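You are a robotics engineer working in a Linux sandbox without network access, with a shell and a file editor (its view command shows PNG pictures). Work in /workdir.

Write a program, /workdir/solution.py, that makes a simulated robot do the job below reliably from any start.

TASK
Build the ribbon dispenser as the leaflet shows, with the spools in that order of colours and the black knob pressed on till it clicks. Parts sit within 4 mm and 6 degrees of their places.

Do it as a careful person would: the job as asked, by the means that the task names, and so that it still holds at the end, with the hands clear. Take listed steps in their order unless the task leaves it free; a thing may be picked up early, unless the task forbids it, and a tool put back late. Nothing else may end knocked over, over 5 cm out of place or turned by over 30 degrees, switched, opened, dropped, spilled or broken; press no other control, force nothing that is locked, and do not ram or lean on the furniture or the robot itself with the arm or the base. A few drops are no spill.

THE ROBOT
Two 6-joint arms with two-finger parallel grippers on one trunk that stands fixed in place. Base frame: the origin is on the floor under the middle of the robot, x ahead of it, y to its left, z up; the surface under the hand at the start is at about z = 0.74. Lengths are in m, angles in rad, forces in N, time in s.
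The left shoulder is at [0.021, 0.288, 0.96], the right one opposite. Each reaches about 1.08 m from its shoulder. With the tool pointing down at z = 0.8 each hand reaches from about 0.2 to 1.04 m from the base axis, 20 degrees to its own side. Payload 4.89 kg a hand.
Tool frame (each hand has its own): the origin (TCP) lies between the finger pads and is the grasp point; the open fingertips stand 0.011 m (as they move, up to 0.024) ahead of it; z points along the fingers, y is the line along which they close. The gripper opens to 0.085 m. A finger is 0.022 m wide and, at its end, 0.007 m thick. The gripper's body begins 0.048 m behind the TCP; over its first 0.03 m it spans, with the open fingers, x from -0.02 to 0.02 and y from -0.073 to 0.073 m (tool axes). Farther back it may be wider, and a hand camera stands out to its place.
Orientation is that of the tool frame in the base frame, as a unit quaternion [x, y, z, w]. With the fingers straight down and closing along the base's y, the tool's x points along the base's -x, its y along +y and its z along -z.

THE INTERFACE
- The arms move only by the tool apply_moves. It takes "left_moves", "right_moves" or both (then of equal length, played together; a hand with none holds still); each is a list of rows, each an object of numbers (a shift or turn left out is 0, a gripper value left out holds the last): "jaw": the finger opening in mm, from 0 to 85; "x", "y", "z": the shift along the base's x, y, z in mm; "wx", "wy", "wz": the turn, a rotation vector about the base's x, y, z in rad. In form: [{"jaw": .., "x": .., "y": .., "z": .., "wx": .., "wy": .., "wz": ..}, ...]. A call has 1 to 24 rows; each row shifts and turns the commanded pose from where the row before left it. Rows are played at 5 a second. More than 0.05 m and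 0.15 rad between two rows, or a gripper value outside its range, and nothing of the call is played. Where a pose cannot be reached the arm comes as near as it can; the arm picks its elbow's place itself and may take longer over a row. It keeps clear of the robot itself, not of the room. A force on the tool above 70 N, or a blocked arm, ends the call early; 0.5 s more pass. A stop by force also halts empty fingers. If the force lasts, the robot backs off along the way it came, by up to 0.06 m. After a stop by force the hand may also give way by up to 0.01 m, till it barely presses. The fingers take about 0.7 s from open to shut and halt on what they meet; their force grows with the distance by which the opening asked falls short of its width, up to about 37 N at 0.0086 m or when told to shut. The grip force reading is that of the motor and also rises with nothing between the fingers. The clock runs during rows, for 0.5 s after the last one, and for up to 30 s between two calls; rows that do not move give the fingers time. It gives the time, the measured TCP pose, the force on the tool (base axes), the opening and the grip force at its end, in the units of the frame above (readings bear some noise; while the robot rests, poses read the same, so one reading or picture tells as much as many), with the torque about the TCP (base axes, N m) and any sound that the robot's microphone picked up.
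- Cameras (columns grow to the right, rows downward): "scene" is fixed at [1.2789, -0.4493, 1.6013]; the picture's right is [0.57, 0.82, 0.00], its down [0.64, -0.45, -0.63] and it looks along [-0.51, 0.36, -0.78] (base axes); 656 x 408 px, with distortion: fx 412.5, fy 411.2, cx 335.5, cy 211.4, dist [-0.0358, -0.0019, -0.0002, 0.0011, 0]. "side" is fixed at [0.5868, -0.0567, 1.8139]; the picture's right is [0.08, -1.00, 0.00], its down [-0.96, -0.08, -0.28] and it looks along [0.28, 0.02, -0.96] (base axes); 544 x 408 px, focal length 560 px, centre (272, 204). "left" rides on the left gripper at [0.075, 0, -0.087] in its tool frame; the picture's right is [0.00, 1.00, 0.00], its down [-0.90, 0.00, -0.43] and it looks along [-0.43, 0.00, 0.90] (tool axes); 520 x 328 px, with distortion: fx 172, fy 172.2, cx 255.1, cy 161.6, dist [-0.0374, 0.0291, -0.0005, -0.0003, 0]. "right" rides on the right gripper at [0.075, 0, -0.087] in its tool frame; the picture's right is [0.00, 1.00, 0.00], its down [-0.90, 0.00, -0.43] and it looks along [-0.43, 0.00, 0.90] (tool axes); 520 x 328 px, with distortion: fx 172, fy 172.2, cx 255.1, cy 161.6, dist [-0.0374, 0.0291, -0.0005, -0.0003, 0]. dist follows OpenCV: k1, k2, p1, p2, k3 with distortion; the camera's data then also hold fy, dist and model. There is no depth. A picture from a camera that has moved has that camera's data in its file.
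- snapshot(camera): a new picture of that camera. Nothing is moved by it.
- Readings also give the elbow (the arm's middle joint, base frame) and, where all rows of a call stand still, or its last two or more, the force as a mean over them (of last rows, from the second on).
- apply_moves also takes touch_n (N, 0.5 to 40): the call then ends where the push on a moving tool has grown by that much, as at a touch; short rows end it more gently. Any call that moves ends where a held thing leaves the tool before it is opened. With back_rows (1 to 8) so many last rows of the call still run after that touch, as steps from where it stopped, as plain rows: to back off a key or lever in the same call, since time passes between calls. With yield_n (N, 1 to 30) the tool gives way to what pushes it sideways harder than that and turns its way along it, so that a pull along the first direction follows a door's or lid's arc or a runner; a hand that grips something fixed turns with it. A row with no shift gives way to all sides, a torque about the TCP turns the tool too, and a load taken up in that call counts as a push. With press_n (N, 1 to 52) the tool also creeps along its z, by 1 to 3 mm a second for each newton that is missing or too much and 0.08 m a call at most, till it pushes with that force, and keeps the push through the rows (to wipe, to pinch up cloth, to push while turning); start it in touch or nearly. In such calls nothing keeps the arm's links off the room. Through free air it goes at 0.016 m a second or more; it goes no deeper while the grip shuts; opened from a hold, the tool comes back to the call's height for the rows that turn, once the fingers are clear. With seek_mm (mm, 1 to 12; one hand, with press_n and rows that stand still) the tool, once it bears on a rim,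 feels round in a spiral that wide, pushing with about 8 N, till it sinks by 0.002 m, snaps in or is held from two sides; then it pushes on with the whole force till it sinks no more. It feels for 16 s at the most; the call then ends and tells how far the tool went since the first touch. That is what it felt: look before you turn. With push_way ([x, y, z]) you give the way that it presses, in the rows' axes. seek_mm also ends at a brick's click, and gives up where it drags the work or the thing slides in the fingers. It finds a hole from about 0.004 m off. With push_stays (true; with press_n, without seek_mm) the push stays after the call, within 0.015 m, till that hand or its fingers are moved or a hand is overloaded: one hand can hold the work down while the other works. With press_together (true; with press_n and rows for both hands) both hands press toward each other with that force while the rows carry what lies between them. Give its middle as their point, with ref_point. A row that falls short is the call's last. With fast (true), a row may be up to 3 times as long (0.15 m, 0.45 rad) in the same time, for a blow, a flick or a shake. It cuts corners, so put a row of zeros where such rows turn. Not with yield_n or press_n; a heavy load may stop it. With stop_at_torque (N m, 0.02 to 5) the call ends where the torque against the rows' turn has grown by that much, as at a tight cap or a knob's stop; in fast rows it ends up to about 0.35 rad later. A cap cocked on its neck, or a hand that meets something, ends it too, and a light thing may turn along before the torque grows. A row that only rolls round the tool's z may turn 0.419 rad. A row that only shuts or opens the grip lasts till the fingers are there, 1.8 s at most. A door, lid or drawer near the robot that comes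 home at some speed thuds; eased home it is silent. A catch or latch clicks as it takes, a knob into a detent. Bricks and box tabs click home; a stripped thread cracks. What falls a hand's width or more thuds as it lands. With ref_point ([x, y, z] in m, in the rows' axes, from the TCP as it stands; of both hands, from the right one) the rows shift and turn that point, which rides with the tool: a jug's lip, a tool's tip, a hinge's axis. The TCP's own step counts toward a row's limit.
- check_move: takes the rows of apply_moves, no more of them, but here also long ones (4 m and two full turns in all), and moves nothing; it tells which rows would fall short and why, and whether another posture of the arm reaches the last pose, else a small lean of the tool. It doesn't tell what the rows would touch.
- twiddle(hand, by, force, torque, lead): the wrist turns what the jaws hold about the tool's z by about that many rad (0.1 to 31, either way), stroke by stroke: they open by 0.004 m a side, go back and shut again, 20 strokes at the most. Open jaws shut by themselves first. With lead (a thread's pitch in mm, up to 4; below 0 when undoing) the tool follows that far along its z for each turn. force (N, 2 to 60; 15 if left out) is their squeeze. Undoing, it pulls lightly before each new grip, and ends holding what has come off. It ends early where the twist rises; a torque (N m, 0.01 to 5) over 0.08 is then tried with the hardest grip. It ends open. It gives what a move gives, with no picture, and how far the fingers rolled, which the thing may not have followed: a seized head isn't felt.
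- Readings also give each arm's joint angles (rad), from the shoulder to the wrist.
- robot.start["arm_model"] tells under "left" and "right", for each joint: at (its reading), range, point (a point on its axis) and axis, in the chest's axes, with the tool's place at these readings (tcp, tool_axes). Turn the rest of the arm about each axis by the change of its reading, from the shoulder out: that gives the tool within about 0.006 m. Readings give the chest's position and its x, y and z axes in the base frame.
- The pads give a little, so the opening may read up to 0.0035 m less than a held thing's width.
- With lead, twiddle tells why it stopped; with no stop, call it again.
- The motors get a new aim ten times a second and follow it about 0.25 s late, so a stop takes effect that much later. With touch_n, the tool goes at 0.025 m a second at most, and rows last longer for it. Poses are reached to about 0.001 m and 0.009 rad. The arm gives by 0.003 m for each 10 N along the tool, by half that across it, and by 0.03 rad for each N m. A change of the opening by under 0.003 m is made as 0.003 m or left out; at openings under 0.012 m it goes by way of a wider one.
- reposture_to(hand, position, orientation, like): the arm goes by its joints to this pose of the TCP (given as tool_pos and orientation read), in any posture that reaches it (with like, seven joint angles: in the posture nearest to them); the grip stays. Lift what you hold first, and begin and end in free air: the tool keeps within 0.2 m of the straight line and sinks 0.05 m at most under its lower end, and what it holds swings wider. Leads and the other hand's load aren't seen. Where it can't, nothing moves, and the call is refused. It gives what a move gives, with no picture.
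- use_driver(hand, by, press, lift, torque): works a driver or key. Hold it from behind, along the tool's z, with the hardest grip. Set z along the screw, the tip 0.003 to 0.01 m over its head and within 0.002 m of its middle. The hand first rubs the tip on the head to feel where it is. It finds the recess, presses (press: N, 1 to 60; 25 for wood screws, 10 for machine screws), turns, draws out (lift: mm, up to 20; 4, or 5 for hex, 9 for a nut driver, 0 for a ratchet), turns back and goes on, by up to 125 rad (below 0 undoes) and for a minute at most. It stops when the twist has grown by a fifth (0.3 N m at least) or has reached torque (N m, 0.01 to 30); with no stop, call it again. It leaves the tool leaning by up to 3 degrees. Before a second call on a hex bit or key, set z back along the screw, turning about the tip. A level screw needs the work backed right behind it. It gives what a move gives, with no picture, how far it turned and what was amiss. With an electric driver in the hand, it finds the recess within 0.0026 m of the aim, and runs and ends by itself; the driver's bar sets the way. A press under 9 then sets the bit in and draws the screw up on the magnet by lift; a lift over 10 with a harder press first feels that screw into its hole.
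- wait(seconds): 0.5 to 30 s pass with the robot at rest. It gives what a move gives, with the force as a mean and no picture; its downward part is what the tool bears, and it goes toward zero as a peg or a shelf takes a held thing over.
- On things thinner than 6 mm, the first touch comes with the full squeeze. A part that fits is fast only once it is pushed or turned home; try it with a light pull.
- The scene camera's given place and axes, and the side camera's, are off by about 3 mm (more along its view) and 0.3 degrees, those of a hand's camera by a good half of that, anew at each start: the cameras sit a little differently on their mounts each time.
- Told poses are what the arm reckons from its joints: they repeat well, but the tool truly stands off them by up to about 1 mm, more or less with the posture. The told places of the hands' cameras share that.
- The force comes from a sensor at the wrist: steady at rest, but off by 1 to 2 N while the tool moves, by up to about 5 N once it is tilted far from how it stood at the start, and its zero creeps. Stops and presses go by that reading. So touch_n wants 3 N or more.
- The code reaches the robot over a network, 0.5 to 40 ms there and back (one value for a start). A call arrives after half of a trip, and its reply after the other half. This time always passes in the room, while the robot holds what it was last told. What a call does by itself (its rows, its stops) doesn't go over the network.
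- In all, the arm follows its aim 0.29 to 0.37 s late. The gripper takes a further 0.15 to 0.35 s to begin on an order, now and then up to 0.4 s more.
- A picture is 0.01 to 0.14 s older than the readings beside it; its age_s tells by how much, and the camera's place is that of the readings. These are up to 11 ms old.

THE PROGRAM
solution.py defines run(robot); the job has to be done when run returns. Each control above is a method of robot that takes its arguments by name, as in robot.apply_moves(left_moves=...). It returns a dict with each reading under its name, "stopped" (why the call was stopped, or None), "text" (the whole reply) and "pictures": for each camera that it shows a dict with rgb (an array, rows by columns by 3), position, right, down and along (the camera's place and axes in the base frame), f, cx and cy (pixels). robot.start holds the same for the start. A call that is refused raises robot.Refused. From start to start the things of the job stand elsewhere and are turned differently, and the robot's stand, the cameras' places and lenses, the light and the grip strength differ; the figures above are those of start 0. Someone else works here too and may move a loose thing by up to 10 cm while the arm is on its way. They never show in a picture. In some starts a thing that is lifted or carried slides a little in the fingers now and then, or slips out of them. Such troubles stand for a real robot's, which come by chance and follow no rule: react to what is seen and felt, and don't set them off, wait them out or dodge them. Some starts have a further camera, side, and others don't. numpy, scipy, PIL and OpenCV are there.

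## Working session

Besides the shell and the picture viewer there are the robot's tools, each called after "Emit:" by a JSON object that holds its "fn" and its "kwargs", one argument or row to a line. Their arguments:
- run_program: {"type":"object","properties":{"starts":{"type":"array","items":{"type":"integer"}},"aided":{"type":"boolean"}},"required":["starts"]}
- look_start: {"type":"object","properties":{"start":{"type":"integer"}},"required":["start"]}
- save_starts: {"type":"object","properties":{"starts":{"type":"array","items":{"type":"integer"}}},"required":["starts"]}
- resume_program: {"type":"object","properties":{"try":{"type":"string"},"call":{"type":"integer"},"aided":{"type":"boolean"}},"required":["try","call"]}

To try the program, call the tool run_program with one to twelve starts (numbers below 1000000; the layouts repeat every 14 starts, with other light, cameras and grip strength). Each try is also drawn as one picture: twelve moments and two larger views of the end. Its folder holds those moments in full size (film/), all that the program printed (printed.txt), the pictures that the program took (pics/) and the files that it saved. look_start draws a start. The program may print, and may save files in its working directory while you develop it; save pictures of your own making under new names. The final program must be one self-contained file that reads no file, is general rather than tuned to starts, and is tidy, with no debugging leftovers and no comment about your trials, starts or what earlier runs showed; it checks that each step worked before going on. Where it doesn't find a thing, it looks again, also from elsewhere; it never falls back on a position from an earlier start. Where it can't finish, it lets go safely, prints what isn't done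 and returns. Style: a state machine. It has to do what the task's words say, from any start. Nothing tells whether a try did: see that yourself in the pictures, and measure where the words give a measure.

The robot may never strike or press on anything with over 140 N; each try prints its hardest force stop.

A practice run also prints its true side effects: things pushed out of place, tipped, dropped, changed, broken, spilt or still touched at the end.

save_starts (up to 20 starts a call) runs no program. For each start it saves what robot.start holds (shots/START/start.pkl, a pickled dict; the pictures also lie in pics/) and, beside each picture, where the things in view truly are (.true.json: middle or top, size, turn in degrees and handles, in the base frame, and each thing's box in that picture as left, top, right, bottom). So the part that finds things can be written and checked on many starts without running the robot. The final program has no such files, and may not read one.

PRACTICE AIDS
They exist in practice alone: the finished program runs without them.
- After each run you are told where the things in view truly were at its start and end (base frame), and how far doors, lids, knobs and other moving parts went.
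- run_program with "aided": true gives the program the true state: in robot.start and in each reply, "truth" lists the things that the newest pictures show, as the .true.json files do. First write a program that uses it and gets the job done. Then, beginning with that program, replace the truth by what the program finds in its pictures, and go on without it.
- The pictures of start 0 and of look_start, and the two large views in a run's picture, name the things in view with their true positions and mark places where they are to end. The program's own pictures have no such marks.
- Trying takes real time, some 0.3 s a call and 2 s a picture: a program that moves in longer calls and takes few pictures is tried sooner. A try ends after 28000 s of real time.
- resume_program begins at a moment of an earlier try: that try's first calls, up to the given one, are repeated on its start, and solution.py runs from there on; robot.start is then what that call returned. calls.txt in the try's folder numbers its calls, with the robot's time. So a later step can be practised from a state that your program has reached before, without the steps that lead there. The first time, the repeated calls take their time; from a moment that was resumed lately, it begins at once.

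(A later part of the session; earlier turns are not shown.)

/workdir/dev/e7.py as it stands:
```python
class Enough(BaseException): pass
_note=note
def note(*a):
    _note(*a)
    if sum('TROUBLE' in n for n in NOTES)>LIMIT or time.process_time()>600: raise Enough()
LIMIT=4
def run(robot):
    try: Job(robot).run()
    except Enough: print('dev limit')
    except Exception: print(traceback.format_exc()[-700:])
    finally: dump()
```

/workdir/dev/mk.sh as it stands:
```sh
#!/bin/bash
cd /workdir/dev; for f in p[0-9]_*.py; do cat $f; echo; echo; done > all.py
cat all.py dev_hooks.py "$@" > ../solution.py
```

```bash
cd /workdir/dev && cat p6_scene.py p7_plan.py
```

```text
# ---------------------------------------------------------------- what is known of the table

class Part:
    """A thing on the table."""

    def __init__(self, name, kind, shape, grasps=(), seat=None):
        self.name, self.kind, self.shape, self.grasps = name, kind, shape, grasps
        self.round = kind in ("spool", "spindle", "knob", "bar")
        self.seat = seat          # its place in the base's frame
        self.pose = None          # None while it is lost
        self.last_pose = None
        self.colour = None
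        self.fitted = False
        self.misses = []          # tool poses with which it could not be taken
        self.times_laid = 0       # how often it was laid down for a better grasp


class Scene:
    CELL, CORNER = 4, np.array([560, -660, TABLE])

    def __init__(self, hands):
        self.hands = hands
        self.base = Part("base", "base", base_shape(), base_grasps())
        self.leaflet = Part("leaflet", "leaflet", leaflet_shape())
        cheek, spool = (cheek_shape(), cheek_grasps()), (spool_shape(), spool_grasps())
        self.cheeks = [Part(name + " cheek", "cheek", *cheek, pose(MORTISE * [side, 1, 1]))
                       for name, side in (("left", -1), ("right", 1))]
        self.spools = [Part("spool %d" % (k + 1), "spool", *spool, pose(AXLE + (k - 2) * PITCH * X, ALONG_AXLE))
                       for k in range(5)]
        self.spindle = Part("spindle", "spindle", spindle_shape(), spindle_grasps(), pose(AXLE, ALONG_AXLE))
        self.knob = Part("knob", "knob", knob_shape(), knob_grasps(), pose(AXLE - 87.5 * X, frame_zy(-X, Y)))
        self.bar = Part("guide bar", "bar", bar_shape(), bar_grasps(), pose(NOTCH, ALONG_AXLE))
        self.parts = self.cheeks + self.spools + [self.spindle, self.knob, self.bar]
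        self.things = [self.base, self.leaflet] + self.parts
        self.clicked = False
        self.free = None

    def others(self, *but):
        """Shapes and poses of all known things but these."""
        for part in self.parts:
            if part.fitted:
                part.pose = None if self.base.pose is None else self.base.pose @ part.seat
        for hand in self.hands:
            if hand.held:
                hand.held.pose = hand.tool @ hand.grip
        return [(thing.shape, thing.pose) for thing in self.things if thing.pose is not None and thing not in but]

    def to_do(self):
        return [part for part in self.parts if not part.fitted]

    def assembly(self):
        return self.others(self.leaflet, *self.to_do())

    def model(self, thing):
        """The shape to look for, and the other things; the base goes with its cheeks and spools."""
        members = tuple(p for p in self.cheeks + self.spools if p.fitted) if thing is self.base else ()
        return joined(thing, members), self.others(thing, *members)

    def off_seat(self, part):
        """The part's shift from its seat in the base's frame, and its turn from it."""
        T = inv(self.base.pose) @ part.pose
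        along = T[:3, 2] @ part.seat[:3, 2]
        along = abs(along) if part.kind in ("spool", "bar") else along
        return (T - part.seat)[:3, 3], np.arccos(np.clip(along, -1, 1)) if part.round else gap(T, part.seat)[1]

    def threaded(self, part):
        """Whether the spindle is part way through the cheeks, or the knob on its tip."""
        shift, angle = self.off_seat(part)
        length = {"spindle": 172, "knob": 16}.get(part.kind, 0)
        return abs(shift[0]) < length and np.hypot(*shift[1:]) < 3 + 0.1 * abs(shift[0]) and angle < 0.3

    def place(self, thing, T):
        """Notes where a thing was seen, or that it is lost, and whether it sits in its seat."""
        if thing.pose is not None:
            thing.last_pose = thing.pose
        thing.pose, thing.fitted = T, False
        if T is not None and thing.seat is not None and self.base.pose is not None:
            shift, angle = self.off_seat(thing)
            thing.fitted = np.linalg.norm(shift) < 4 and angle < rad(6) and (thing is not self.knob or self.clicked)

    def captive(self, part):
        """Whether the spindle, or the knob on it, locks the part in its seat."""
        return part.fitted and part is not self.bar and (self.clicked or (self.spindle.fitted and part is not self.spindle))

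    # ------------------------------------------------------------ reading the views

    def confirm(self, things, views):
        """Measures those of the things anew that two views show; one that is gone counts as lost."""
        sightings = {}
        for thing in things:
            shape, others = self.model(thing)
            guess = thing.last_pose if thing.pose is None else thing.pose
            if guess is None or self.captive(thing) or (thing.pose is None and overlaps(shape, guess, others)):
                continue
            middle = carry(guess, shape.marks.mean(0))
            close = [view for view in views if np.linalg.norm(middle - view.camera[:3, 3]) < 0.85 * SIGHT_RANGE
                     and len(view.visible_edges(shape, guess, others)[0]) > 40]
            if len(close) > 1:
                seen = sightings[thing] = Sighting(thing.kind, shape, guess, close, others, (4, 3, 2, 1.5))
                note("confirm " + thing.name, seen, close[-1], guess)
                self.place(thing, seen.pose if seen.sound else None)
        return sightings

    def find(self, things, views, closely=False):
        """Confirms the things and searches for the lost ones; closely, also for those whose fit leaves doubt."""
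        confirmed = self.confirm(things, views)
        for kind in ("base", "leaflet", "spool", "cheek", "spindle", "bar", "knob"):
            doubtful = [thing for thing, seen in confirmed.items()
                        if closely and thing.kind == kind and not thing.fitted and (kind == "knob" or not seen.sure)]
            for thing in doubtful:
                self.place(thing, None)
            lost = [thing for thing in things if thing.kind == kind and thing.pose is None and not thing.fitted]
            if not lost or (kind != "base" and self.base.pose is None):
                continue
            shape, others = self.model(lost[0])
            sightings = [confirmed[thing] for thing in doubtful if confirmed[thing].sound]
            sightings += search(kind, shape, views, others, 6 + 4 * len(lost))
            good = [seen for seen in distinct(shape, sightings, others) if seen.sure or not closely]
            if len(good) < len(lost) and kind not in ("base", "leaflet"):
                sightings += search(kind, shape, views, others, 14, [seen for seen in sightings if seen not in good])
            sightings = distinct(shape, sightings, others)
            for sighting in sightings[:len(lost) + 1]:
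                note("  found " + kind, sighting, views[-1])
            for thing, seen in self.match_spools(lost, sightings) if kind == "spool" else zip(lost, sightings):
                self.place(thing, seen.pose)

    def spool_of(self, colour):
        return min(self.spools, key=lambda spool: np.linalg.norm(spool.colour - colour))

    def match_spools(self, lost, sightings):
        """Pairs lost spools with sightings by colour; a full set also teaches how the real colours look."""
        sightings = [sighting for sighting in sightings if sighting.colour is not None]
        if len(lost) == 5 and len(sightings) >= 5:
            unlike = np.array([[np.linalg.norm(spool.colour - s.colour) for s in sightings[:5]] for spool in lost])
            order = linear_sum_assignment(unlike)[1]
            note("colours", order, unlike[range(5), order] * 100)
            if unlike[range(5), order].max() < 0.6:
                for spool, k in zip(lost, order):
                    spool.colour = sightings[k].colour
        pairs = {self.spool_of(sighting.colour): sighting for sighting in reversed(sightings)}
        return [(spool, pairs[spool]) for spool in lost if spool in pairs]

    def read_order(self, views):
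        """Takes the spools' colours, left to right, from the leaflet's picture of the dispenser from above."""
        bands = [colours_at(carry(self.leaflet.pose, [on_leaflet(152 + 12.2 * k + right, 75 + up)
                                                      for right in (-2, 0, 2) for up in (-6, 0, 6)]), views)
                 for k in range(-2, 3)]
        if min(map(len, bands)) < 5:
            raise Trouble("the leaflet's colours are out of sight")
        colours = [np.median(band[:, :2], 0) for band in bands]
        note("bands", *[c * 100 for c in colours])
        if min(np.linalg.norm(a - b) for a, b in combinations(colours + [np.zeros(2)], 2)) < 0.15:
            raise Trouble("the leaflet's colours cannot be told apart")
        for spool, colour in zip(self.spools, colours):
            spool.colour = colour

    def chart(self, views):
        """Maps how far each spot is from anything but bare table top and the base."""
        spots = self.CORNER + self.CELL * np.array(list(product(range(150), range(300), (0,))))
        bare = np.zeros(len(spots), bool)
        for view in views:
            shown = np.flatnonzero(looks_like("table", view.under(view.colour, spots)) * view.under(view.clear, spots))
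            bare[shown[~view.hidden(spots[shown], self.others(self.base), 0)]] = True
        bare |= (np.abs(carry(inv(self.base.pose), spots)[:, :2]) < PLATE[:2] + 8).all(1)
        bare = cv2.medianBlur(bare.reshape(150, 300).astype(np.uint8), 3)
        self.free = self.CELL * cv2.distanceTransform(np.pad(bare[1:-1, 1:-1], 1), cv2.DIST_L2, 5)

    def clearance(self, points):
        cells = ((points - self.CORNER)[:, :2] / self.CELL).round().astype(int)
        return self.free[tuple(np.clip(cells, 0, np.array(self.free.shape) - 1).T)].min()

    def fit_base(self, view, slack):
        """The base's pose by this view, or None if too little of it is in sight."""
        (shape, others), best = self.model(self.base), None
        for slide in (0, 6, -6, 12, -12):
            fit = Fit(shape, self.base.pose @ pose(slide * X), [view], slack, others=others)
            if not best or fit.weakest > best.weakest + 0.05:
                best = fit
            if best.tried < 150 or best.weakest > 0.6:
                break
        note("base", best, view, self.base.pose)
        return best.pose if best.tried >= 150 and best.weakest > 0.4 else None

    def align(self, own, helper):
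        """Measures the base in a picture from each hand, and makes the helper's agree with the other."""
        loose, tight = (4, 4, 1, .003, .003, .03), (2, 2, 1.5, .003, .003, .005)
        seen = self.fit_base(own, loose)
        if seen is None:
            seen = self.fit_base(helper, loose)
            if seen is None:
                raise Trouble("the base is not where it was")
            self.base.pose = seen
        else:
            self.base.pose = seen
            again = self.fit_base(helper, tight)
            if again is not None:
                helper.told = seen @ inv(again) @ helper.told
        return [own, helper]

    def track_held(self, hand, views):
        """Measures how the part sits between the pads; it may have slid or swung there."""
        part, pivot, best = hand.held, (tip_ahead(hand.width) - 9) * Z, None
        for slide, swing in ((0, 0), (5 * Z, 0), (10 * Z, 0), (0, .2), (0, -.2), (6 * Z, .2), (6 * Z, -.2),
                             (7 * X, 0), (-7 * X, 0)):
            guess = hand.tool @ pose(pivot + slide, turn(Y * swing)) @ pose(-pivot) @ hand.grip
            fit = Fit(part.shape, guess, views, (4, 0.5, 4, .015, .1, .03), others=self.others(part),
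                      axes=hand.tool[:3, :3], pivot=carry(hand.tool, pivot))
            if not best or fit.share + fit.weakest > best.share + best.weakest + 0.08:
                best = fit
            if best.weakest > 0.7:
                break
        note("held " + part.name, best, views[-1], hand.tool @ hand.grip)
        if best.share < 0.45:
            raise Trouble("the %s is not in the hand as it was taken" % part.name)
        hand.grip = inv(hand.tool) @ best.pose


@lru_cache(None)
def joined(thing, members):
    if not members:
        return thing.shape
    shape = Shape(thing.shape.marks)
    for member, T in [(thing, np.eye(4))] + [(part, part.seat) for part in members]:
        shape.add(member.shape, T)
    return shape
# ---------------------------------------------------------------- planning

def leaned(azimuth, lean):
    """Tool axes with the camera looking toward the azimuth, and the fingers leaned that way (degrees)."""
    return turn(Z * rad(azimuth)) @ turn(-Y * rad(lean)) @ DOWN


def look_pose(target, distance, azimuth, lean, high=12):
    """The tool's pose that shows the target this far off and so many degrees above the picture's middle."""
    axes, slant = leaned(azimuth, lean), rad(25.5 - high)
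    sight = axes @ [-np.sin(slant), 0, np.cos(slant)]
    return pose(target - distance * sight - axes @ [75, 0, -87], axes)


def hover(tool):
    return shifted(backed(tool, 40), 40 * Z)


def distance_to(obstacles, points):
    least = 99
    for shape, T in obstacles:
        near = points[np.linalg.norm(points - T[:3, 3], axis=1) < shape.radius + 35]
        if len(near):
            least = min(least, shape.distance(carry(inv(T), near)))
    return least


def room(tool, width, obstacles):
    """The least distance from the gripper to the obstacles."""
    return distance_to(obstacles, carry(tool, gripper_cloud(round(width))))


def lowest(tool, width):
    return (gripper_cloud(round(width)) @ tool[2, :3]).min() + tool[2, 3]


class Planner:
    def __init__(self, scene):
        self.scene, self.base = scene, scene.base
        self.left, self.right = scene.hands

    # ------------------------------------------------------------ where to look from, and how to get about

    def look_poses(self, hand, target, wanted):
        """Tool poses that show the target, as near as can be to these azimuths (off the arm's) and leans."""
        outward, obstacles, poses = np.degrees(bearing(hand.outward(target))), self.scene.others(), []
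        for azimuth, lean in wanted:
            for share, more, distance in ((1, 0, 190), (1, 12, 200), (.7, 18, 220), (.5, 24, 260), (.4, 28, 310)):
                tool = look_pose(target, distance, outward + share * azimuth, min(lean + more, 48))
                if hand.reaches(tool) and room(tool, 85, obstacles) > 18:
                    poses.append(tool)
                    break
        return poses

    def watch_pose(self, hand, point, azimuth, busy):
        """A pose from which to see this point of the base's frame, clear of the other hand in the busy poses."""
        azimuth = np.degrees(bearing(self.base.pose[:3, 1])) - hand.side * azimuth
        obstacles = [(gripper_shape(round(hand.other.width) + 10), T) for T in busy]
        for distance, lean, swing in ((240, 30, 0), (245, 38, 0), (260, 44, 0), (260, 44, -15), (260, 44, 15), (300, 48, 0)):
            tool = look_pose(carry(self.base.pose, point), distance, azimuth + swing, lean, 3)
            if hand.reaches(tool) and room(tool, 85, obstacles) > 28 and room(tool, 85, self.scene.others()) > 15:
                return tool
        raise Trouble("the %s hand has no place to watch from" % hand.name)

    def way_out(self, hand, T, height):
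        """Poses that lead from this one up to the height, and away from the leaflet."""
        way, leaflet = [T], self.scene.leaflet.pose
        if T[2, 3] < TABLE + height - 5:
            ups = [shifted(T, (TABLE + height - T[2, 3]) * Z - inward * hand.outward(T[:3, 3])) for inward in (0, 15, 30, 50)]
            way.append(next((up for up in ups if hand.reaches(up)), ups[-1]))
        if leaflet is not None:
            _, depth, up = carry(inv(leaflet), way[-1][:3, 3])
            too_near = depth + 145 - up * np.tan(rad(30))
            if too_near > 5:
                way.append(shifted(way[-1], -too_near * leaflet[:3, 1]))
        return way[1:]

    # ------------------------------------------------------------ the base

    def base_is_set(self):
        x, y, _ = self.base.pose[:3, 3]
        return 740 < x < 815 and -118 < y < 58 and angle_between(self.base.pose[:3, 0], -Y) < rad(8)

    def base_path(self):
        """Slide, turn and slide again, well clear of all else, till the base lies squarely before both hands."""
        start = self.base.pose
        swing = wrap(-np.pi / 2 - bearing(start[:3, 0]))
        rim = PLATE * [(a, b, 0) for a, b in product(np.linspace(-1, 1, 11), repeat=2) if 1 in (abs(a), abs(b))]

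        def at(place, share):
            return pose((*place, start[2, 3]), turn(Z * swing * share) @ start[:3, :3])

        def crowding(poses, wanted=22):
            return sum(max(0, wanted - self.scene.clearance(carry(T, rim))) ** 2 for T in poses)

        def slide(a, b, share):
            return crowding(at(place, share) for place in np.linspace(a, b, 6)) + 0.2 * np.linalg.norm(np.subtract(a, b))

        goals = {goal: 0.3 * crowding([at(goal, 1)], 50) + 3 * (goal[0] - 765) + 0.01 * (goal[1] + 30) ** 2
                 for goal in product((765, 790), range(-100, 41, 10))}
        pivots = {pivot: slide(start[:2, 3], pivot, 0) + crowding(at(pivot, share) for share in np.linspace(0, 1, 12))
                  for pivot in product(range(765, 900, 25), range(-130, 60, 20))}
        pivot, goal = min(product(pivots, goals), key=lambda p: pivots[p[0]] + goals[p[1]] + slide(*p, 1))
        note("base path", pivot, goal, "%.0f %.0f %.0f" % (pivots[pivot], goals[goal], slide(pivot, goal, 1)))
        return [at(pivot, share) for share in np.linspace(0, 1, 4)] + [at(goal, 1)]

    def base_routes(self, path):
        def is_open(hand, grasp):
            tools = [T @ grasp.tools[0] for T in [self.base.pose] + path]
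            return hand.reaches(*tools) and np.abs(np.diff([hand.solve(T)[0][5] for T in tools])).max() < 2
        return [("slide", 0, is_open)]

    # ------------------------------------------------------------ seats

    def seats(self, part, grip):
        """Tool poses that put the part, held like this, in its place."""
        seat = self.base.pose @ part.seat
        if not part.round:
            return [seat @ inv(grip)]
        up = Z - 0.33 * (part.kind == "bar") * self.base.pose[:3, 1]
        return [pose(seat[:3, 3], frame_zy(seat[:3, 2], up)) @ inv(pose(grip[:3, 3], frame_zy(flip * grip[:3, 2], -Z)))
                for flip in ((1, -1) if part.kind in ("spool", "bar") else (1,))]

    def way_in(self, part):
        """The shift from the part's seat to where it starts toward it."""
        along = self.base.pose[:3, 0]
        return {"cheek": 30 * Z, "spool": 60 * Z, "bar": 36 * Z, "spindle": 180 * along, "knob": -26 * along}[part.kind]

    def seat_for(self, hand, part, grip, width, margin):
        """The tool's pose at the seat, if the hand can fit the part with this grip."""
        if {"spindle": self.right, "knob": self.left}.get(part.kind, hand) is hand:
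            for tool in sorted(self.seats(part, grip), key=lambda T: T[1, 0] * -hand.side):
                if (lean_of(tool) < (70 if part.kind == "knob" else 38) + 8 * (margin < 0)
                        and lowest(tool, width) > TABLE + 11 + margin
                        and room(tool, width + 5, self.scene.assembly()) > margin
                        and hand.reaches(tool, shifted(tool, self.way_in(part)), shifted(tool, 90 * Z))):
                    return tool
        return None

    def seat(self, hand):
        part = hand.held
        tool = self.seat_for(hand, part, hand.grip, hand.width, -2.5 if part.kind == "spindle" else -1)
        if tool is None:
            raise Trouble("the %s sits badly in the hand" % part.name)
        return tool

    def fitting_grasps(self, hand, part):
        return [grasp for grasp in part.grasps
                if self.seat_for(hand, part, inv(grasp.tools[0]), grasp.width, 1.2) is not None]

    # ------------------------------------------------------------ changing the grasp

    def handover(self, giver, tool, width, grasps):
        """For a part held with this tool pose: the other hand's grasp and tool pose, and where the two meet."""
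        holding = [(gripper_shape(round(width)), tool)]
        for grasp in sorted(grasps, key=lambda grasp: grasp.cost):
            for taking in grasp.tools:
                crosswise = abs(taking[:3, 2] @ tool[:3, 2]) < 0.25 and abs(taking[:3, 1] @ tool[:3, 1]) < 0.13
                if (crosswise and all(room(backed(taking, by), opening, holding) > 3 for by, opening in
                                      ((0, grasp.width), (0, grasp.opening), (25, grasp.opening)))
                        and all(room(backed(tool, by), width + 12, [(gripper_shape(round(grasp.width)), taking)]) > 3
                                for by in (0, 20))):
                    meeting = self.meeting(giver, tool, taking)
                    if meeting is not None:
                        return grasp, taking, meeting
        return None

    def meeting(self, giver, giving, taking):
        """The part's pose beside the base in which both hands reach it, each leaning toward the other."""
        middle = carry(self.base.pose, (-150 * giver.side, 10, 0)) * [1, 1, 0] + (TABLE + 95) * Z
        local = frame_zy(giving[:3, 2] + taking[:3, 2], giving[:3, 2] - taking[:3, 2])
        for azimuth, lean in product((0, 20, -20), (10, 0, -10)):
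            toward = heading(rad(azimuth - 90 * giver.side))
            T = pose(middle, turn(np.cross(toward, Z) * rad(lean)) @ frame_zy(-Z, toward) @ local.T)
            if all(hand.reaches(T @ tool, backed(T @ tool, 60)) and lowest(T @ tool, 60) > TABLE + 60
                   for hand, tool in ((giver, giving), (giver.other, taking))):
                return T
        return None

    def spare_spots(self, part):
        """Free spots of the table that both hands reach, those behind the base first."""
        spots = sorted(product(range(-175, 176, 25), range(-138, 170, 25)), key=lambda s: np.hypot(s[0], s[1] - 112))
        spots, obstacles = carry(self.base.pose, [(*spot, -PLATE[2]) for spot in spots]), self.scene.others(part)
        return [spot for spot in spots
                if self.scene.clearance(spot[None]) > 32 and distance_to(obstacles, spot[None] + 5 * Z) > 48][:8]

    def rest_pose(self, hand, part, tool, width, manner):
        """A pose on the bare table in which the hand can leave the part: on a "face", on its "side" or "anyhow"."""
        up, obstacles = -tool[:3, 2], self.scene.others(part)
        tops = {"face": {"cheek": (Z, X, -X), "spool": (Z, -Z), "knob": (Z,)}.get(part.kind, ()),
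                "side": [up * [1, 1, 0]] * part.round, "anyhow": [up]}[manner]
        for top in tops:
            if np.linalg.norm(top) < 0.1 or angle_between(top, up) > rad(52):
                continue
            for spot, azimuth in product(self.spare_spots(part), rad([0, 30, -30, 60, -60, 90, -90, 180])):
                ahead = heading(bearing(hand.outward(spot)) + azimuth)
                T = pose(spot, frame_zy(Z, np.cross(Z, ahead)) @ frame_zy(top, tool[:3, 1]).T)
                T = shifted(T, (TABLE - part.shape.lowest(T)) * Z)
                marks = carry(T, part.shape.marks)
                if ((manner == "anyhow" or lowest(T @ tool, width) > TABLE + 1)
                        and min(self.scene.clearance(marks), distance_to(obstacles, marks)) > 16
                        and room(T @ tool, width + 14, obstacles) > 6 and hand.reaches(T @ tool, hover(T @ tool))):
                    return T
        return None

    # ------------------------------------------------------------ choosing a grasp

    def routes(self, part):
        """The ways from a grasp to the part's seat, each with its cost and a test of whether it is open."""
        fitting = {hand: self.fitting_grasps(hand, part) for hand in (self.left, self.right)}
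        routes = [("fit", 0, lambda hand, grasp: grasp in fitting[hand])]
        if part.kind in ("cheek", "spool"):
            routes.append(("hand over", 40, lambda hand, grasp: self.handover(
                hand, grasp.tools[0], grasp.width, fitting[hand.other])))
        for cost, manner in ((70, "face"), (95, "side")):
            routes.append(("lay down", cost + 25 * part.times_laid, lambda hand, grasp, manner=manner: self.rest_pose(
                hand, part, grasp.tools[0], grasp.width, manner) is not None))
        return [(name, cost, lru_cache(None)(test)) for name, cost, test in routes]

    def choose(self, part, routes):
        """The cheapest route, hand, grasp and tool pose (in the part's frame) to take the part where it lies."""
        if part.round:
            up = Z if abs(part.pose[2, 2]) < 0.997 else X
            part.pose = pose(part.pose[:3, 3], frame_zy(part.pose[:3, 2], up))
        options = []
        for hand, grasp in product((self.right, self.left), part.grasps):
            outward, far = hand.outward(part.pose[:3, 3]), np.linalg.norm((part.pose[:3, 3] - hand.pivots[0])[:2])
            for tool in grasp.tools:
                T = part.pose @ tool
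                if lean_of(T) < 52 and far < 1100:
                    cost = grasp.cost + 0.7 * lean_of(T) + 3 * (1 + T[:3, 0] @ outward) + far / 40
                    cost += 25 * sum(np.less(gap(T, miss), (12, 0.4)).all() for miss in part.misses)
                    options += [(cost + extra, route, is_open, hand, grasp, tool) for route, extra, is_open in routes]
        obstacles, best = self.scene.others(part), None
        for cost, route, is_open, hand, grasp, tool in sorted(options, key=lambda option: option[0]):
            if best and cost > best[0]:
                break
            T = part.pose @ tool
            floor = min(lowest(T, grasp.width), lowest(T, grasp.opening)) - TABLE
            cost += 10 * (floor < 7)
            if floor < 0.8 or (best and cost > best[0]) or not is_open(hand, grasp):
                continue
            if hand.reaches(shifted(T, 6 * hand.outward(T[:3, 3])), hover(T)):
                clear = min(room(at, grasp.opening, obstacles) for at in (T, backed(T, 15), backed(T, 32), hover(T)))
                cost += 8 * max(0, 5 - clear)
                if clear > 0.8 and (not best or cost < best[0]):
                    best = cost, route, hand, grasp, tool
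        if not best:
            raise Trouble("no way to take the " + part.name)
        note("choose", best[1], best[2].name, "cost %.0f" % best[0])
        return best[1:]
```

```bash
cd /workdir/dev && cat p8_job.py lv.py ed.py mont.py; nproc
```

```text
# ---------------------------------------------------------------- motions

class Rig:
    """The robot with its newest reading."""

    def __init__(self, robot):
        self.robot, self.reading = robot, robot.start
        self.hands = left, right = Hand(self, "left"), Hand(self, "right")
        left.other, right.other = right, left

    def call(self, control, **arguments):
        try:
            self.reading = getattr(self.robot, control)(**arguments)
        except self.robot.Refused as refusal:
            raise Trouble("refused: %s" % refusal) from refusal

    def view(self, hand):
        picture = self.robot.snapshot(camera=hand.name)["pictures"][hand.name]
        return View(picture, hand.mount, [(gripper_shape(round(h.width), h is not hand), h.tool) for h in self.hands])

    def heard_click(self):
        return any(sound in self.reading["text"] for sound in ("snap", "click"))


class Worker:
    """The movements that the job is made of. Each raises Trouble where it does not come off."""

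    def __init__(self, robot):
        self.rig = Rig(robot)
        self.left, self.right = self.hands = self.rig.hands
        self.scene = Scene(self.hands)
        self.plan, self.base = Planner(self.scene), self.scene.base

    # ------------------------------------------------------------ getting about and looking

    def travel(self, hand, goal, jaw=None, height=135):
        """Up, across above everything on the table, and down."""
        way = []
        if np.greater(gap(hand.aim, goal), (25, 0.3)).any():
            way = self.plan.way_out(hand, hand.aim, height) + self.plan.way_out(hand, goal, height)[::-1]
        hand.go(*way, goal, step=30 if hand.held else 45, jaw=jaw)

    def park(self, hand):
        goal = pose((640, 380 * hand.side, TABLE + 200), DOWN)
        if gap(hand.aim, goal)[0] > 5:
            self.travel(hand, goal)

    def look_from(self, hand, tools):
        self.park(hand.other)
        views = []
        for tool in tools:
            self.travel(hand, tool, jaw=85, height=105)
            views.append(self.rig.view(hand))
        return views

    def look_around(self, target, wanted):
        """Views of the target from several sides, by the hand that is better placed for it."""
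        nearer = self.left if target[1] > self.base.pose[1, 3] + 20 else self.right
        hand, tools = max(((hand, self.plan.look_poses(hand, target, wanted)) for hand in (nearer, nearer.other)),
                          key=lambda option: len(option[1]))
        return self.look_from(hand, tools)

    def both_views(self, hand):
        return self.scene.align(self.rig.view(hand), self.rig.view(hand.other))

    # ------------------------------------------------------------ taking hold and letting go

    def stays(self, part, views, reaches):
        """Measures the part on the way to it, and tells whether it lies as planned for."""
        slack = (6, 6, 3, .003, .003, .1) if part is self.base else (4, 4, 0.3, .03, .03, .1)
        shape, others = self.scene.model(part)
        fit = Fit(shape, part.pose, views, slack, reaches, others)
        note(part.name, fit, views[-1], part.pose)
        if fit.last_share < 0.4:
            raise Trouble("the %s is not where it was" % part.name)
        moved, part.pose = gap(fit.pose, part.pose), fit.pose
        return np.less(moved, (6, 0.12)).all()

    def pick(self, part, routes):
        """Looks from above and from close by, and closes a hand on the part."""
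        for _ in range(3):
            route, hand, grasp, tool = self.plan.choose(part, routes)
            self.park(hand.other)
            self.travel(hand, hover(part.pose @ tool), jaw=85)
            views = [self.rig.view(hand)]
            if self.stays(part, views, (5, 3, 2, 1.5)):
                hand.go(backed(part.pose @ tool, 32), jaw=grasp.opening)
                if self.stays(part, views + [self.rig.view(hand)], (3, 2, 1.5)):
                    self.close_on(hand, part, grasp, tool, 7)
                    return route, hand, grasp, tool
        raise Trouble("the pictures of the %s disagree" % part.name)

    def close_on(self, hand, part, grasp, tool, short=0):
        """Advances along the fingers and shuts them; they may stop that much short, on what the part lies on."""
        goal = part.pose @ tool
        part.misses.append(goal)
        hand.go(backed(goal, 30))
        hand.settle(backed(goal, 30), within=1.0)
        if hand.go(shifted(hand.aim, 30 * goal[:3, 2]), step=5, touch=6):
            if gap(hand.tool, goal)[0] > short:
                raise Trouble("the fingers met something on their way round the " + part.name)
            hand.go(backed(hand.aim, 0.5 + tip_ahead(grasp.width) - tip_ahead(grasp.opening)))
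        off = inv(goal) @ hand.tool
        hand.jaw(0)
        note("closed %s %.1f" % (part.name, hand.width), hand.force, off[:3, 3], "lean %.0f" % lean_of(goal))
        if not grasp.width - 4 < hand.width < grasp.width + 2:
            hand.jaw(max(grasp.opening, min(hand.width + 8, 85)))
            raise Trouble("the fingers did not close on the " + part.name)
        part.misses.pop()
        hand.held, hand.grip = part, inv(tool @ pose(off[:3, 3] * [1, 0, 1], turn(turn_of(off) * Y)))

    def withdraw(self, hand):
        """Lifts the held part clear, or draws it back along the spindle's line."""
        part = hand.held
        part.pose = hand.tool @ hand.grip
        if self.scene.threaded(part):
            along, shift = self.base.pose[:3, 0], self.scene.off_seat(part)[0]
            hand.go(shifted(hand.aim, self.plan.way_in(part) - shift[0] * along), step=5)
        else:
            hand.go(shifted(hand.aim, 18 * Z), step=8)

    def release(self, hand, wider=12):
        hand.held.pose, hand.held = hand.tool @ hand.grip, None
        hand.jaw(min(hand.width + wider, 85))
        hand.go(backed(hand.aim, 45), step=20)

    def pass_on(self, giver, grasp, tool, meeting):
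        part, taker = giver.held, giver.other
        self.travel(giver, meeting @ inv(giver.grip))
        self.travel(taker, backed(meeting @ tool, 60), jaw=grasp.opening)
        self.scene.track_held(giver, [self.rig.view(taker), self.rig.view(giver)])
        part.pose = giver.tool @ giver.grip
        self.close_on(taker, part, grasp, tool)
        self.release(giver)

    def put_down(self, hand):
        part = hand.held
        rests = (self.plan.rest_pose(hand, part, inv(hand.grip), hand.width, manner) for manner in ("face", "side", "anyhow"))
        rest = next((T for T in rests if T is not None), None)
        if rest is not None:
            self.travel(hand, shifted(rest @ inv(hand.grip), 25 * Z))
        hand.go(shifted(hand.aim, (TABLE - 8 - part.shape.lowest(hand.aim @ hand.grip)) * Z), step=3, touch=4)
        hand.go(shifted(hand.aim, (-1.2 if hand.force[2] < 8 else 0) * Z))
        self.release(hand)

    def let_go(self):
        """Frees both hands: loose parts are laid down, all else is just released."""
        for hand in sorted(self.hands, key=lambda hand: hand.held is not None and not hand.held.fitted):
            if hand.held and hand.width < 5:
                part, hand.held = hand.held, None
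                part.pose = hand.tool @ hand.grip
                self.scene.place(part, None)
            if hand.held is None:
                if hand.tool[2, 3] < TABLE + 120:
                    hand.go(backed(hand.aim, 40), step=15)
            elif hand.held is self.base or hand.held.fitted:
                self.release(hand)
            else:
                self.withdraw(hand)
                self.put_down(hand)
            self.park(hand)

    # ------------------------------------------------------------ fitting

    def line_up(self, hand, point, azimuth, bias=np.zeros(3)):
        """Brings the held part before its seat, and the other hand to where it sees this point of the base."""
        seat, way = self.plan.seat(hand), self.plan.way_in(hand.held)
        self.travel(hand, shifted(seat, way + bias), height=150)
        busy = [shifted(seat, share * way) for share in (0, 0.5, 1)] + [backed(seat, 45)]
        self.travel(hand.other, self.plan.watch_pose(hand.other, point, azimuth, busy), jaw=85)

    def aim_at(self, hand, offset, lead, axes, within=0.3):
        """Measures base and held part, and sets the part off its seat by the offset, its leading point most exactly."""
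        self.scene.track_held(hand, self.both_views(hand))
        seat = self.plan.seat(hand)
        hand.go(shifted(seat, offset))
        hand.settle(shifted(seat, offset), carry(hand.grip, lead), axes, within)
        return seat

    def push_home(self, hand, seat, way, forces):
        """Advances to the seat, feeling for the opening if it meets a rim, and tells whether it got there."""
        def short():
            return (seat[:3, 3] - hand.tool[:3, 3]) @ way
        for force in forces:
            before = short()
            hand.go(shifted(hand.aim, (before + 2 + 0.35 * force) * way), step=3 if before < 40 else 5, touch=force)
            note("push", force, "%.1f" % short(), hand.tool[:3, 3] - seat[:3, 3], hand.force)
            if short() > 3 and before - short() < 1.5:
                hand.play([{}] * 3, press_n=force, push_way=list(way), seek_mm=3)
                note("seek", "%.1f" % short(), hand.tool[:3, 3] - seat[:3, 3], hand.force)
            if short() < 3:
                return True
        return False

    def lower_in(self, hand):
        """Lowers a cheek, a spool or the bar into its seat; the outer spools first keep off the cheeks."""
        part, way, middle = hand.held, self.plan.way_in(hand.held), np.zeros(3)
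        over_rim = {"cheek": 18, "spool": 15, "bar": 20}[part.kind] * Z
        bias = -1.8 * (part.kind == "spool") * np.trunc(part.seat[0, 3] / (1.9 * PITCH)) * self.base.pose[:3, 0]
        self.line_up(hand, part.seat[:3, 3] + 20 * Z, 70 if part.kind == "cheek" else 45, bias)
        self.aim_at(hand, way + bias, middle, (1, 1, 1), 0.7)
        if hand.go(shifted(hand.aim, over_rim - way), step=5, touch=6):
            return False
        seat = self.aim_at(hand, over_rim, middle, (1, 1, 0.25))
        note("over", (hand.tool @ hand.grip - seat @ hand.grip)[:3, 3], turn_of(hand.tool @ inv(seat)) * 1e3)
        if not self.push_home(hand, seat, -Z, (8, 10, 12)):
            return False
        self.release(hand, 10)
        return True

    def thread_spindle(self, hand):
        """Pushes the spindle in from the right, while the left hand's fingers back the end of the base."""
        self.line_up(hand, AXLE + 80 * X, 30)
        for _ in range(2):
            seat = self.aim_at(hand, 172 * self.base.pose[:3, 0], -90 * Z, (1, 0, 1))
        stop = self.base.pose @ pinch((-PLATE[0] - 12.2, AXLE[1], 9 - PLATE[2]), -Z, Y, 50)
        self.travel(hand.other, backed(shifted(stop, -5 * self.base.pose[:3, 0]), 40), jaw=50)
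        hand.other.go(shifted(stop, -5 * self.base.pose[:3, 0]), step=5, touch=6)
        hand.other.go(shifted(hand.other.aim, 5 * self.base.pose[:3, 0]), step=2)
        home = self.push_home(hand, seat, -self.base.pose[:3, 0], (6, 8, 10, 12))
        if home:
            self.release(hand)
        hand.other.go(shifted(hand.other.aim, 50 * Z - 8 * self.base.pose[:3, 0]), step=15)
        return home

    def press_knob(self, hand):
        """Presses the knob on from the left till it clicks, while the right hand holds the spindle's head."""
        backer, spindle = hand.other, self.scene.spindle
        self.park(backer)
        self.line_up(hand, AXLE - 70 * X, 30)
        for _ in range(2):
            seat = self.aim_at(hand, -18 * self.base.pose[:3, 0], -10 * Z, (1, 0, 1))
        along, grasp = self.base.pose[:3, 0], spindle.grasps[0]
        spindle.pose = pose((self.base.pose @ spindle.seat)[:3, 3], frame_zy(along, Z))
        tool = shifted(min(grasp.tools, key=lambda T: lean_of(spindle.pose @ T)), 2 * Z)
        self.travel(backer, backed(spindle.pose @ tool, 45), jaw=grasp.opening)
        self.close_on(backer, spindle, grasp, tool)
        for step in range(7):
            short = (seat[:3, 3] - hand.tool[:3, 3]) @ along
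            hand.go(shifted(hand.aim, (short + 7 + 2 * step) * along), step=2 if step == 0 else 1, touch=6)
            note("press", hand.tool[:3, 3] - seat[:3, 3], hand.force, backer.force, extra(self.rig.reading))
            self.scene.clicked = self.rig.heard_click()
            if self.scene.clicked or -hand.force @ along > 42:
                break
        hand.go(shifted(hand.aim, 0.3 * min(hand.force @ along, 0) * along), step=2)
        self.scene.clicked |= self.rig.heard_click()
        if self.scene.clicked:
            hand.held.fitted = True
            self.release(hand)
        self.release(backer)
        return self.scene.clicked


# ---------------------------------------------------------------- the state machine

State = Enum("State", "START NEXT SURVEY SET_BASE CALIBRATE READ_LEAFLET INSPECT TAKE HAND_OVER LAY_DOWN FIT CHECK "
                      "RECOVER FINISH DONE")

# Where the hands look over the table from: x, distance from the wall, z and lean.
SURVEY_POSES = {"left": ((740, 960, 960, 2), (880, 880, 940, 10), (750, 710, 960, 5)),
                "right": ((740, 200, 960, 2), (900, 200, 940, 12), (860, 470, 930, 25), (740, 440, 960, 2))}


class Job(Worker):
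    """Each state is a method that returns the next state. Trouble leads to RECOVER, and from there to a new SURVEY."""

    def __init__(self, robot):
        super().__init__(robot)
        self.part = self.base     # what is being worked on
        self.hand = None          # the hand that holds it, and
        self.taken = None         # the grasp and tool pose with which it was taken
        self.calibrated = False
        self.visits = Counter()
        self.trouble = None

    def run(self):
        state = State.START
        while state is not State.DONE:
            self.visits[self.part, state] += 1
            if self.visits[self.part, state] > (40 if state is State.NEXT else 9):
                state = State.FINISH
            note("==", state.name, self.part.name)
            try:
                state = getattr(self, state.name.lower())()
            except Trouble as trouble:
                note("TROUBLE", trouble)
                self.trouble, state = trouble, State.RECOVER

    def start(self):
        self.right.wall = table_end(self.rig.view(self.right))
        note("wall", self.right.wall)
        return State.SURVEY

    def next(self):
        scene = self.scene
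        if self.base.pose is None:
            return State.SURVEY
        if not self.plan.base_is_set() and not any(spool.fitted for spool in scene.spools):
            return State.SET_BASE
        if not self.calibrated:
            return State.CALIBRATE
        if scene.spools[0].colour is None:
            return State.READ_LEAFLET
        if not scene.to_do():
            return State.FINISH
        self.part = scene.to_do()[0]
        return State.SURVEY if self.part.pose is None and self.part.last_pose is None else State.INSPECT

    def survey(self):
        """Looks over the whole table, each time from other places, and finds what is lost."""
        scene, views, again = self.scene, [], self.visits[self.part, State.SURVEY] - 1
        shift, swing = (((0, 0, 0), 0), ((0, 70, -20), -35), ((-20, 20, -20), 35), ((-50, 110, 0), 0))[again % 4]
        for hand in self.hands:
            tools = [pose(np.add((x, self.right.wall + y, z), shift), leaned(swing, lean))
                     for x, y, z, lean in SURVEY_POSES[hand.name]]
            views += self.look_from(hand, [T for T in tools if hand.reaches(T) and room(T, 85, scene.others()) > 18])
        wanted = [self.base] + [scene.leaflet] * (scene.leaflet.pose is None)
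        scene.find(wanted + scene.to_do() * (scene.spools[0].colour is not None), views)
        for thing in (self.base, scene.leaflet):
            if thing.pose is None:
                raise Trouble("the %s is not to be seen" % thing.name)
        scene.chart(views)
        return State.NEXT

    def set_base(self):
        path = self.plan.base_path()
        hand = self.pick(self.base, self.plan.base_routes(path))[1]
        tools = [T @ inv(hand.grip) for T in path]
        hand.go(*[shifted(T, (hand.aim[2, 3] - T[2, 3]) * Z) for T in tools], step=12)
        self.release(hand)
        return State.NEXT

    def calibrate(self):
        """Finds how each hand's camera sits on its mount, from five views of the base."""
        for hand in self.hands:
            wanted = zip(hand.side * np.array([77, 32, -18, -58, -98]), (0, 28, 0, 25, 0))
            views = self.look_from(hand, self.plan.look_poses(hand, self.base.pose[:3, 3], wanted))
            if len(views) < 4:
                raise Trouble("the %s hand cannot look round the base" % hand.name)
            fit = Fit(self.base.shape, self.base.pose, views, (6, 6, 3, .002, .002, .05), (6, 4, 3, 2, 1.5, 1.5),
                      self.scene.others(self.base), free_mount=True)
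            note("calibrate", fit, views[0], self.base.pose, hand.mount[:3, 3], turn_of(hand.mount) * 1e3)
            if fit.weakest < 0.55:
                hand.mount[:] = np.eye(4)
                raise Trouble("the base is not where it was left")
            self.base.pose = fit.pose
        self.calibrated = True
        return State.NEXT

    def read_leaflet(self):
        leaflet = self.scene.leaflet
        views = self.look_around(carry(leaflet.pose, on_leaflet(152, 75)), ((-15, 35), (15, 35)))
        if not self.scene.confirm([leaflet], views) or leaflet.pose is None:
            raise Trouble("the leaflet is not where it was")
        self.scene.read_order(views)
        return State.NEXT

    def inspect(self):
        """Looks closely at the part, or at where it was last, and at what lies about there."""
        scene, part = self.scene, self.part
        target = part.pose[:3, 3] if part.pose is not None else part.last_pose[:3, 3] * [1, 1, 0] + (TABLE + 20) * Z
        views = self.look_around(target, ((-55, 12), (0, 30), (55, 12)))
        neighbours = [other for other in scene.to_do() if other is not part and other.pose is not None
                      and np.linalg.norm(other.pose[:3, 3] - target) < 110]
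        scene.confirm(neighbours, views)
        scene.find([part], views, closely=True)
        scene.find([other for other in neighbours if other.pose is None], views)
        if part.pose is None:
            raise Trouble("the %s is not where it was" % part.name)
        return State.TAKE if scene.to_do()[:1] == [part] else State.NEXT

    def take(self):
        route, self.hand, *self.taken = self.pick(self.part, self.plan.routes(self.part))
        self.withdraw(self.hand)
        return {"fit": State.FIT, "hand over": State.HAND_OVER, "lay down": State.LAY_DOWN}[route]

    def hand_over(self):
        (grasp, tool), giver = self.taken, self.hand
        handover = self.plan.handover(giver, tool, grasp.width, self.plan.fitting_grasps(giver.other, self.part))
        if handover is None:
            raise Trouble("no way to pass the %s on" % self.part.name)
        self.pass_on(giver, *handover)
        self.hand = giver.other
        return State.FIT

    def lay_down(self):
        self.part.times_laid += 1
        self.put_down(self.hand)
        return State.INSPECT

    def fit(self):
        method = {"spindle": self.thread_spindle, "knob": self.press_knob}.get(self.part.kind, self.lower_in)
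        if method(self.hand):
            self.part.fitted = True
            return State.CHECK
        if self.visits[self.part, State.FIT] % 2 == 0:
            raise Trouble("the %s does not go into its place" % self.part.name)
        self.withdraw(self.hand)
        return State.FIT

    def check(self):
        """Sees, with the part let go, that it and all before it sit in their seats."""
        self.scene.confirm([part for part in self.scene.parts if part.fitted], self.both_views(self.hand))
        return State.NEXT

    def recover(self):
        self.let_go()
        return State.SURVEY

    def finish(self):
        for _ in range(3):
            try:
                self.let_go()
                break
            except Trouble as trouble:
                self.trouble = trouble
        to_do = ", ".join(part.name for part in self.scene.to_do())
        print("Not fitted: %s (%s)." % (to_do, self.trouble) if to_do else "The ribbon dispenser is built.")
        return State.DONE


def run(robot):
    Job(robot).run()
"""load a run's log as views of the current code"""
import pickle,sys
sys.path.insert(0,"/workdir/dev")
exec(open('/workdir/dev/all.py').read())
from mont import mont
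np.set_printoptions(precision=1,suppress=True,linewidth=200)
def load(run):
    L=pickle.load(open('/workdir/runs/%s/log.pkl'%run,'rb')); V=[]
    for l in L:
        r=l['read']; bl=[]
        for h in('left','right'):
            T=pose(np.array(r[h+'_tool_pos'])*1e3,Rotation.from_quat(r[h+'_orientation']).as_matrix())
            bl.append((gripper_shape(round(r[h+'_grip_width']*1e3),h!=l['cam']),T))
            if h==l['cam']: tool=T
        v=View(l['pic'],l.get('mount'),bl); v.tool=tool; v.log=l; V.append(v)
    return V
def draw(v,items,size=(420,320),pad=14,gain=1.5,dots=True):
    pts=[v.pixels(carry(T,v.visible_edges(s,T)[0])) for s,T in items]; a=np.vstack(pts)
    if not len(a): return cv2.resize(v.rgb,size)
    x0,y0=np.maximum(a.min(0)-pad,0).astype(int); x1,y1=(a.max(0)+pad).astype(int)
    im=(255*np.clip(v.rgb[y0:y1,x0:x1]/255.,0,1)**(1/gain)).astype(np.uint8)
    zoom=min(size[0]/im.shape[1],size[1]/im.shape[0])
    im=cv2.resize(im,None,fx=zoom,fy=zoom,interpolation=cv2.INTER_CUBIC)
    if dots:
      for p in a: cv2.circle(im,tuple(np.round(((p-[x0,y0]+.5)*zoom-.5)*16).astype(int)),12,(0,255,255),-1,cv2.LINE_AA,4)
    return im
SH=dict(knob=knob_shape(),bar=bar_shape(),spindle=spindle_shape(),cheek=cheek_shape(),spool=spool_shape(),base=base_shape())
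def fits(v):
    return [(s,T) for n,T,cam in v.log.get('fits',[]) for k,s in SH.items() if k in n]
def truth_of(V):
    tr={}
    for v in V:
        for t in v.log.get('truth') or []: tr.setdefault(t['name']+(str(round(t['centre'][1]*50)) if 'cheek' in t['name'] else ''),t)
    return tr
def true_pose(t):
    c=np.array(t['centre'])*1e3; n=t['name']; R=turn(Z*rad(t.get('yaw',0)))
    if n=='dispenser base': return 'base',pose((c[0],c[1],760),R)
    if 'satin' in n: return 'spool',pose(c)
    if 'cheek' in n: return 'cheek',pose(c-17*Z,R)
    if n=='spindle': return 'spindle',pose(c,frame_zy(-R[:,1],Z))
    if 'guide' in n: return 'bar',pose(c,frame_zy(R[:,1],Z))
    if 'knob' in n: return 'knob',pose(c)
    return n,pose(c,R)
def sub(f,*pairs):
    s=open(f).read()
    for a,b in pairs:
        assert a in s,(f,a)
        s=s.replace(a,b)
    open(f,'w').write(s)
def cut(f,a,b,new):
    s=open(f).read(); i=s.index(a); j=s.index(b,i) if b else len(s); open(f,'w').write(s[:i]+new+s[j:])
import sys,pickle,numpy as np,cv2
def mont(ims,out,cols=2,scale=1.0):
    ims=[cv2.resize(i,None,fx=scale,fy=scale,interpolation=cv2.INTER_CUBIC) if scale!=1 else i for i in ims]
    h=max(i.shape[0] for i in ims); w=max(i.shape[1] for i in ims)
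    rows=(len(ims)+cols-1)//cols
    M=np.zeros((rows*h,cols*w,3),np.uint8)
    for k,i in enumerate(ims): M[k//cols*h:k//cols*h+i.shape[0],k%cols*w:k%cols*w+i.shape[1]]=i
    cv2.imwrite(out,M[:,:,::-1])
2
```

```bash
cd /workdir/dev && ./mk.sh e7.py && ls ../runs
```

```text
002_start0
003_start0
004_start0
005_start1
005_start10
005_start13
005_start2
005_start3
005_start4
005_start7
005_start9
006_start0
007_start1
007_start2
007_start3
007_start4
007_start5
007_start6
008_start5
008_start6
008_start7
008_start8
009_start0
009_start1
009_start11
009_start12
009_start3
009_start6
```

Emit:
{"fn": "run_program", "kwargs": {
  "starts": [0,3],
  "aided": true
}}

```text
start 0: the program ran to its end; ended at 1328 s after 934 calls; force stops 0; side effects: none; picture: runs/010_start0/film.png
truly, at the start (base frame, m): dispenser base middle [0.86, -0.036, 0.755], turned -37.0 degrees; purple satin spool middle [0.796, 0.323, 0.757], turned -57.0 degrees; teal satin spool middle [0.852, 0.141, 0.757], turned -79.0 degrees; yellow satin spool middle [0.888, 0.361, 0.757], turned 167.0 degrees; pink satin spool middle [0.76, 0.208, 0.755], turned 63.0 degrees; red satin spool middle [0.909, 0.23, 0.757], turned -5.0 degrees; beech cheek middle [0.915, -0.232, 0.777], turned -90.0 degrees; beech cheek middle [0.915, -0.292, 0.777], turned -90.0 degrees; spindle middle [0.834, -0.312, 0.76], turned 0.0 degrees; brass guide bar middle [0.78, -0.312, 0.76], turned 180.0 degrees; end knob middle [0.965, -0.426, 0.756], turned 131.0 degrees; frame board middle [0.865, -0.317, 0.749], turned -90.0 degrees
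truly, at the end (base frame, m): dispenser base middle [0.77, -0.079, 0.755], turned -91.0 degrees; purple satin spool middle [0.789, -0.027, 0.785], turned -1.0 degrees; teal satin spool middle [0.789, -0.052, 0.786], turned -1.0 degrees; yellow satin spool middle [0.788, -0.078, 0.786], turned 179.0 degrees; pink satin spool middle [0.786, -0.104, 0.785], turned 179.0 degrees; red satin spool middle [0.786, -0.131, 0.785], turned 179.0 degrees; beech cheek middle [0.772, -0.009, 0.777], turned -90.0 degrees; beech cheek middle [0.771, -0.149, 0.777], turned -91.0 degrees; spindle middle [0.787, -0.079, 0.785], turned 0.0 degrees; brass guide bar middle [0.78, -0.312, 0.76], turned 180.0 degrees; end knob middle [0.88, -0.075, 0.75], turned 135.0 degrees; spool board middle [0.852, 0.253, 0.743], turned -90.0 degrees; frame board middle [0.865, -0.318, 0.749], turned -90.0 degrees
725/70 TROUBLE the knob does not go into its place
877/79 TROUBLE the knob does not go into its place
1039/88 TROUBLE the knob does not go into its place
1196/98 TROUBLE the knob does not go into its place
Not fitted: knob, guide bar (the knob does not go into its place).

start 3: the program ran to its end; ended at 900 s after 647 calls; force stops 0; side effects: disp knob is still touched; picture: runs/010_start3/film.png
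truly, at the start (base frame, m): dispenser base middle [0.837, -0.081, 0.755], turned 156.0 degrees; purple satin spool middle [0.76, 0.245, 0.757], turned -90.0 degrees; teal satin spool middle [0.822, 0.061, 0.755], turned 13.0 degrees; yellow satin spool middle [0.844, 0.287, 0.757], turned -90.0 degrees; pink satin spool middle [0.711, 0.101, 0.756], turned 125.0 degrees; red satin spool middle [0.844, 0.203, 0.757], turned -90.0 degrees; beech cheek middle [0.823, -0.288, 0.777], turned -80.0 degrees; beech cheek middle [0.834, -0.347, 0.777], turned -80.0 degrees; spindle middle [0.757, -0.381, 0.76], turned 10.0 degrees; brass guide bar middle [0.704, -0.39, 0.76], turned -170.0 degrees; end knob middle [0.984, -0.451, 0.75], turned -69.0 degrees; frame board middle [0.789, -0.38, 0.749], turned -80.0 degrees; spool board middle [0.802, 0.203, 0.743], turned -90.0 degrees
truly, at the end (base frame, m): dispenser base middle [0.766, -0.109, 0.755], turned -92.0 degrees; purple satin spool middle [0.784, -0.058, 0.785], turned -2.0 degrees; teal satin spool middle [0.783, -0.083, 0.785], turned -2.0 degrees; yellow satin spool middle [0.782, -0.109, 0.785], turned -2.0 degrees; pink satin spool middle [0.782, -0.135, 0.785], turned -2.0 degrees; red satin spool middle [0.782, -0.161, 0.785], turned 178.0 degrees; beech cheek middle [0.769, -0.04, 0.778], turned -92.0 degrees; beech cheek middle [0.765, -0.179, 0.777], turned -92.0 degrees; spindle middle [0.783, -0.114, 0.786], turned -3.0 degrees; brass guide bar middle [0.704, -0.39, 0.76], turned -170.0 degrees; end knob middle [0.785, -0.024, 0.787], turned 3.0 degrees; frame board middle [0.789, -0.38, 0.749], turned -80.0 degrees; spool board middle [0.802, 0.203, 0.743], turned -90.0 degrees; leaflet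 middle [1.076, -0.019, 0.873], turned -95.0 degrees
273/35 TROUBLE the spool 2 is not where it was
566/53 TROUBLE right hand: the spindle has slipped out
608/59 TROUBLE right hand: the spindle has slipped out
647/64 TROUBLE the fingers met something on their way round the spindle
900/83 TROUBLE the knob does not go into its place
dev limit
```

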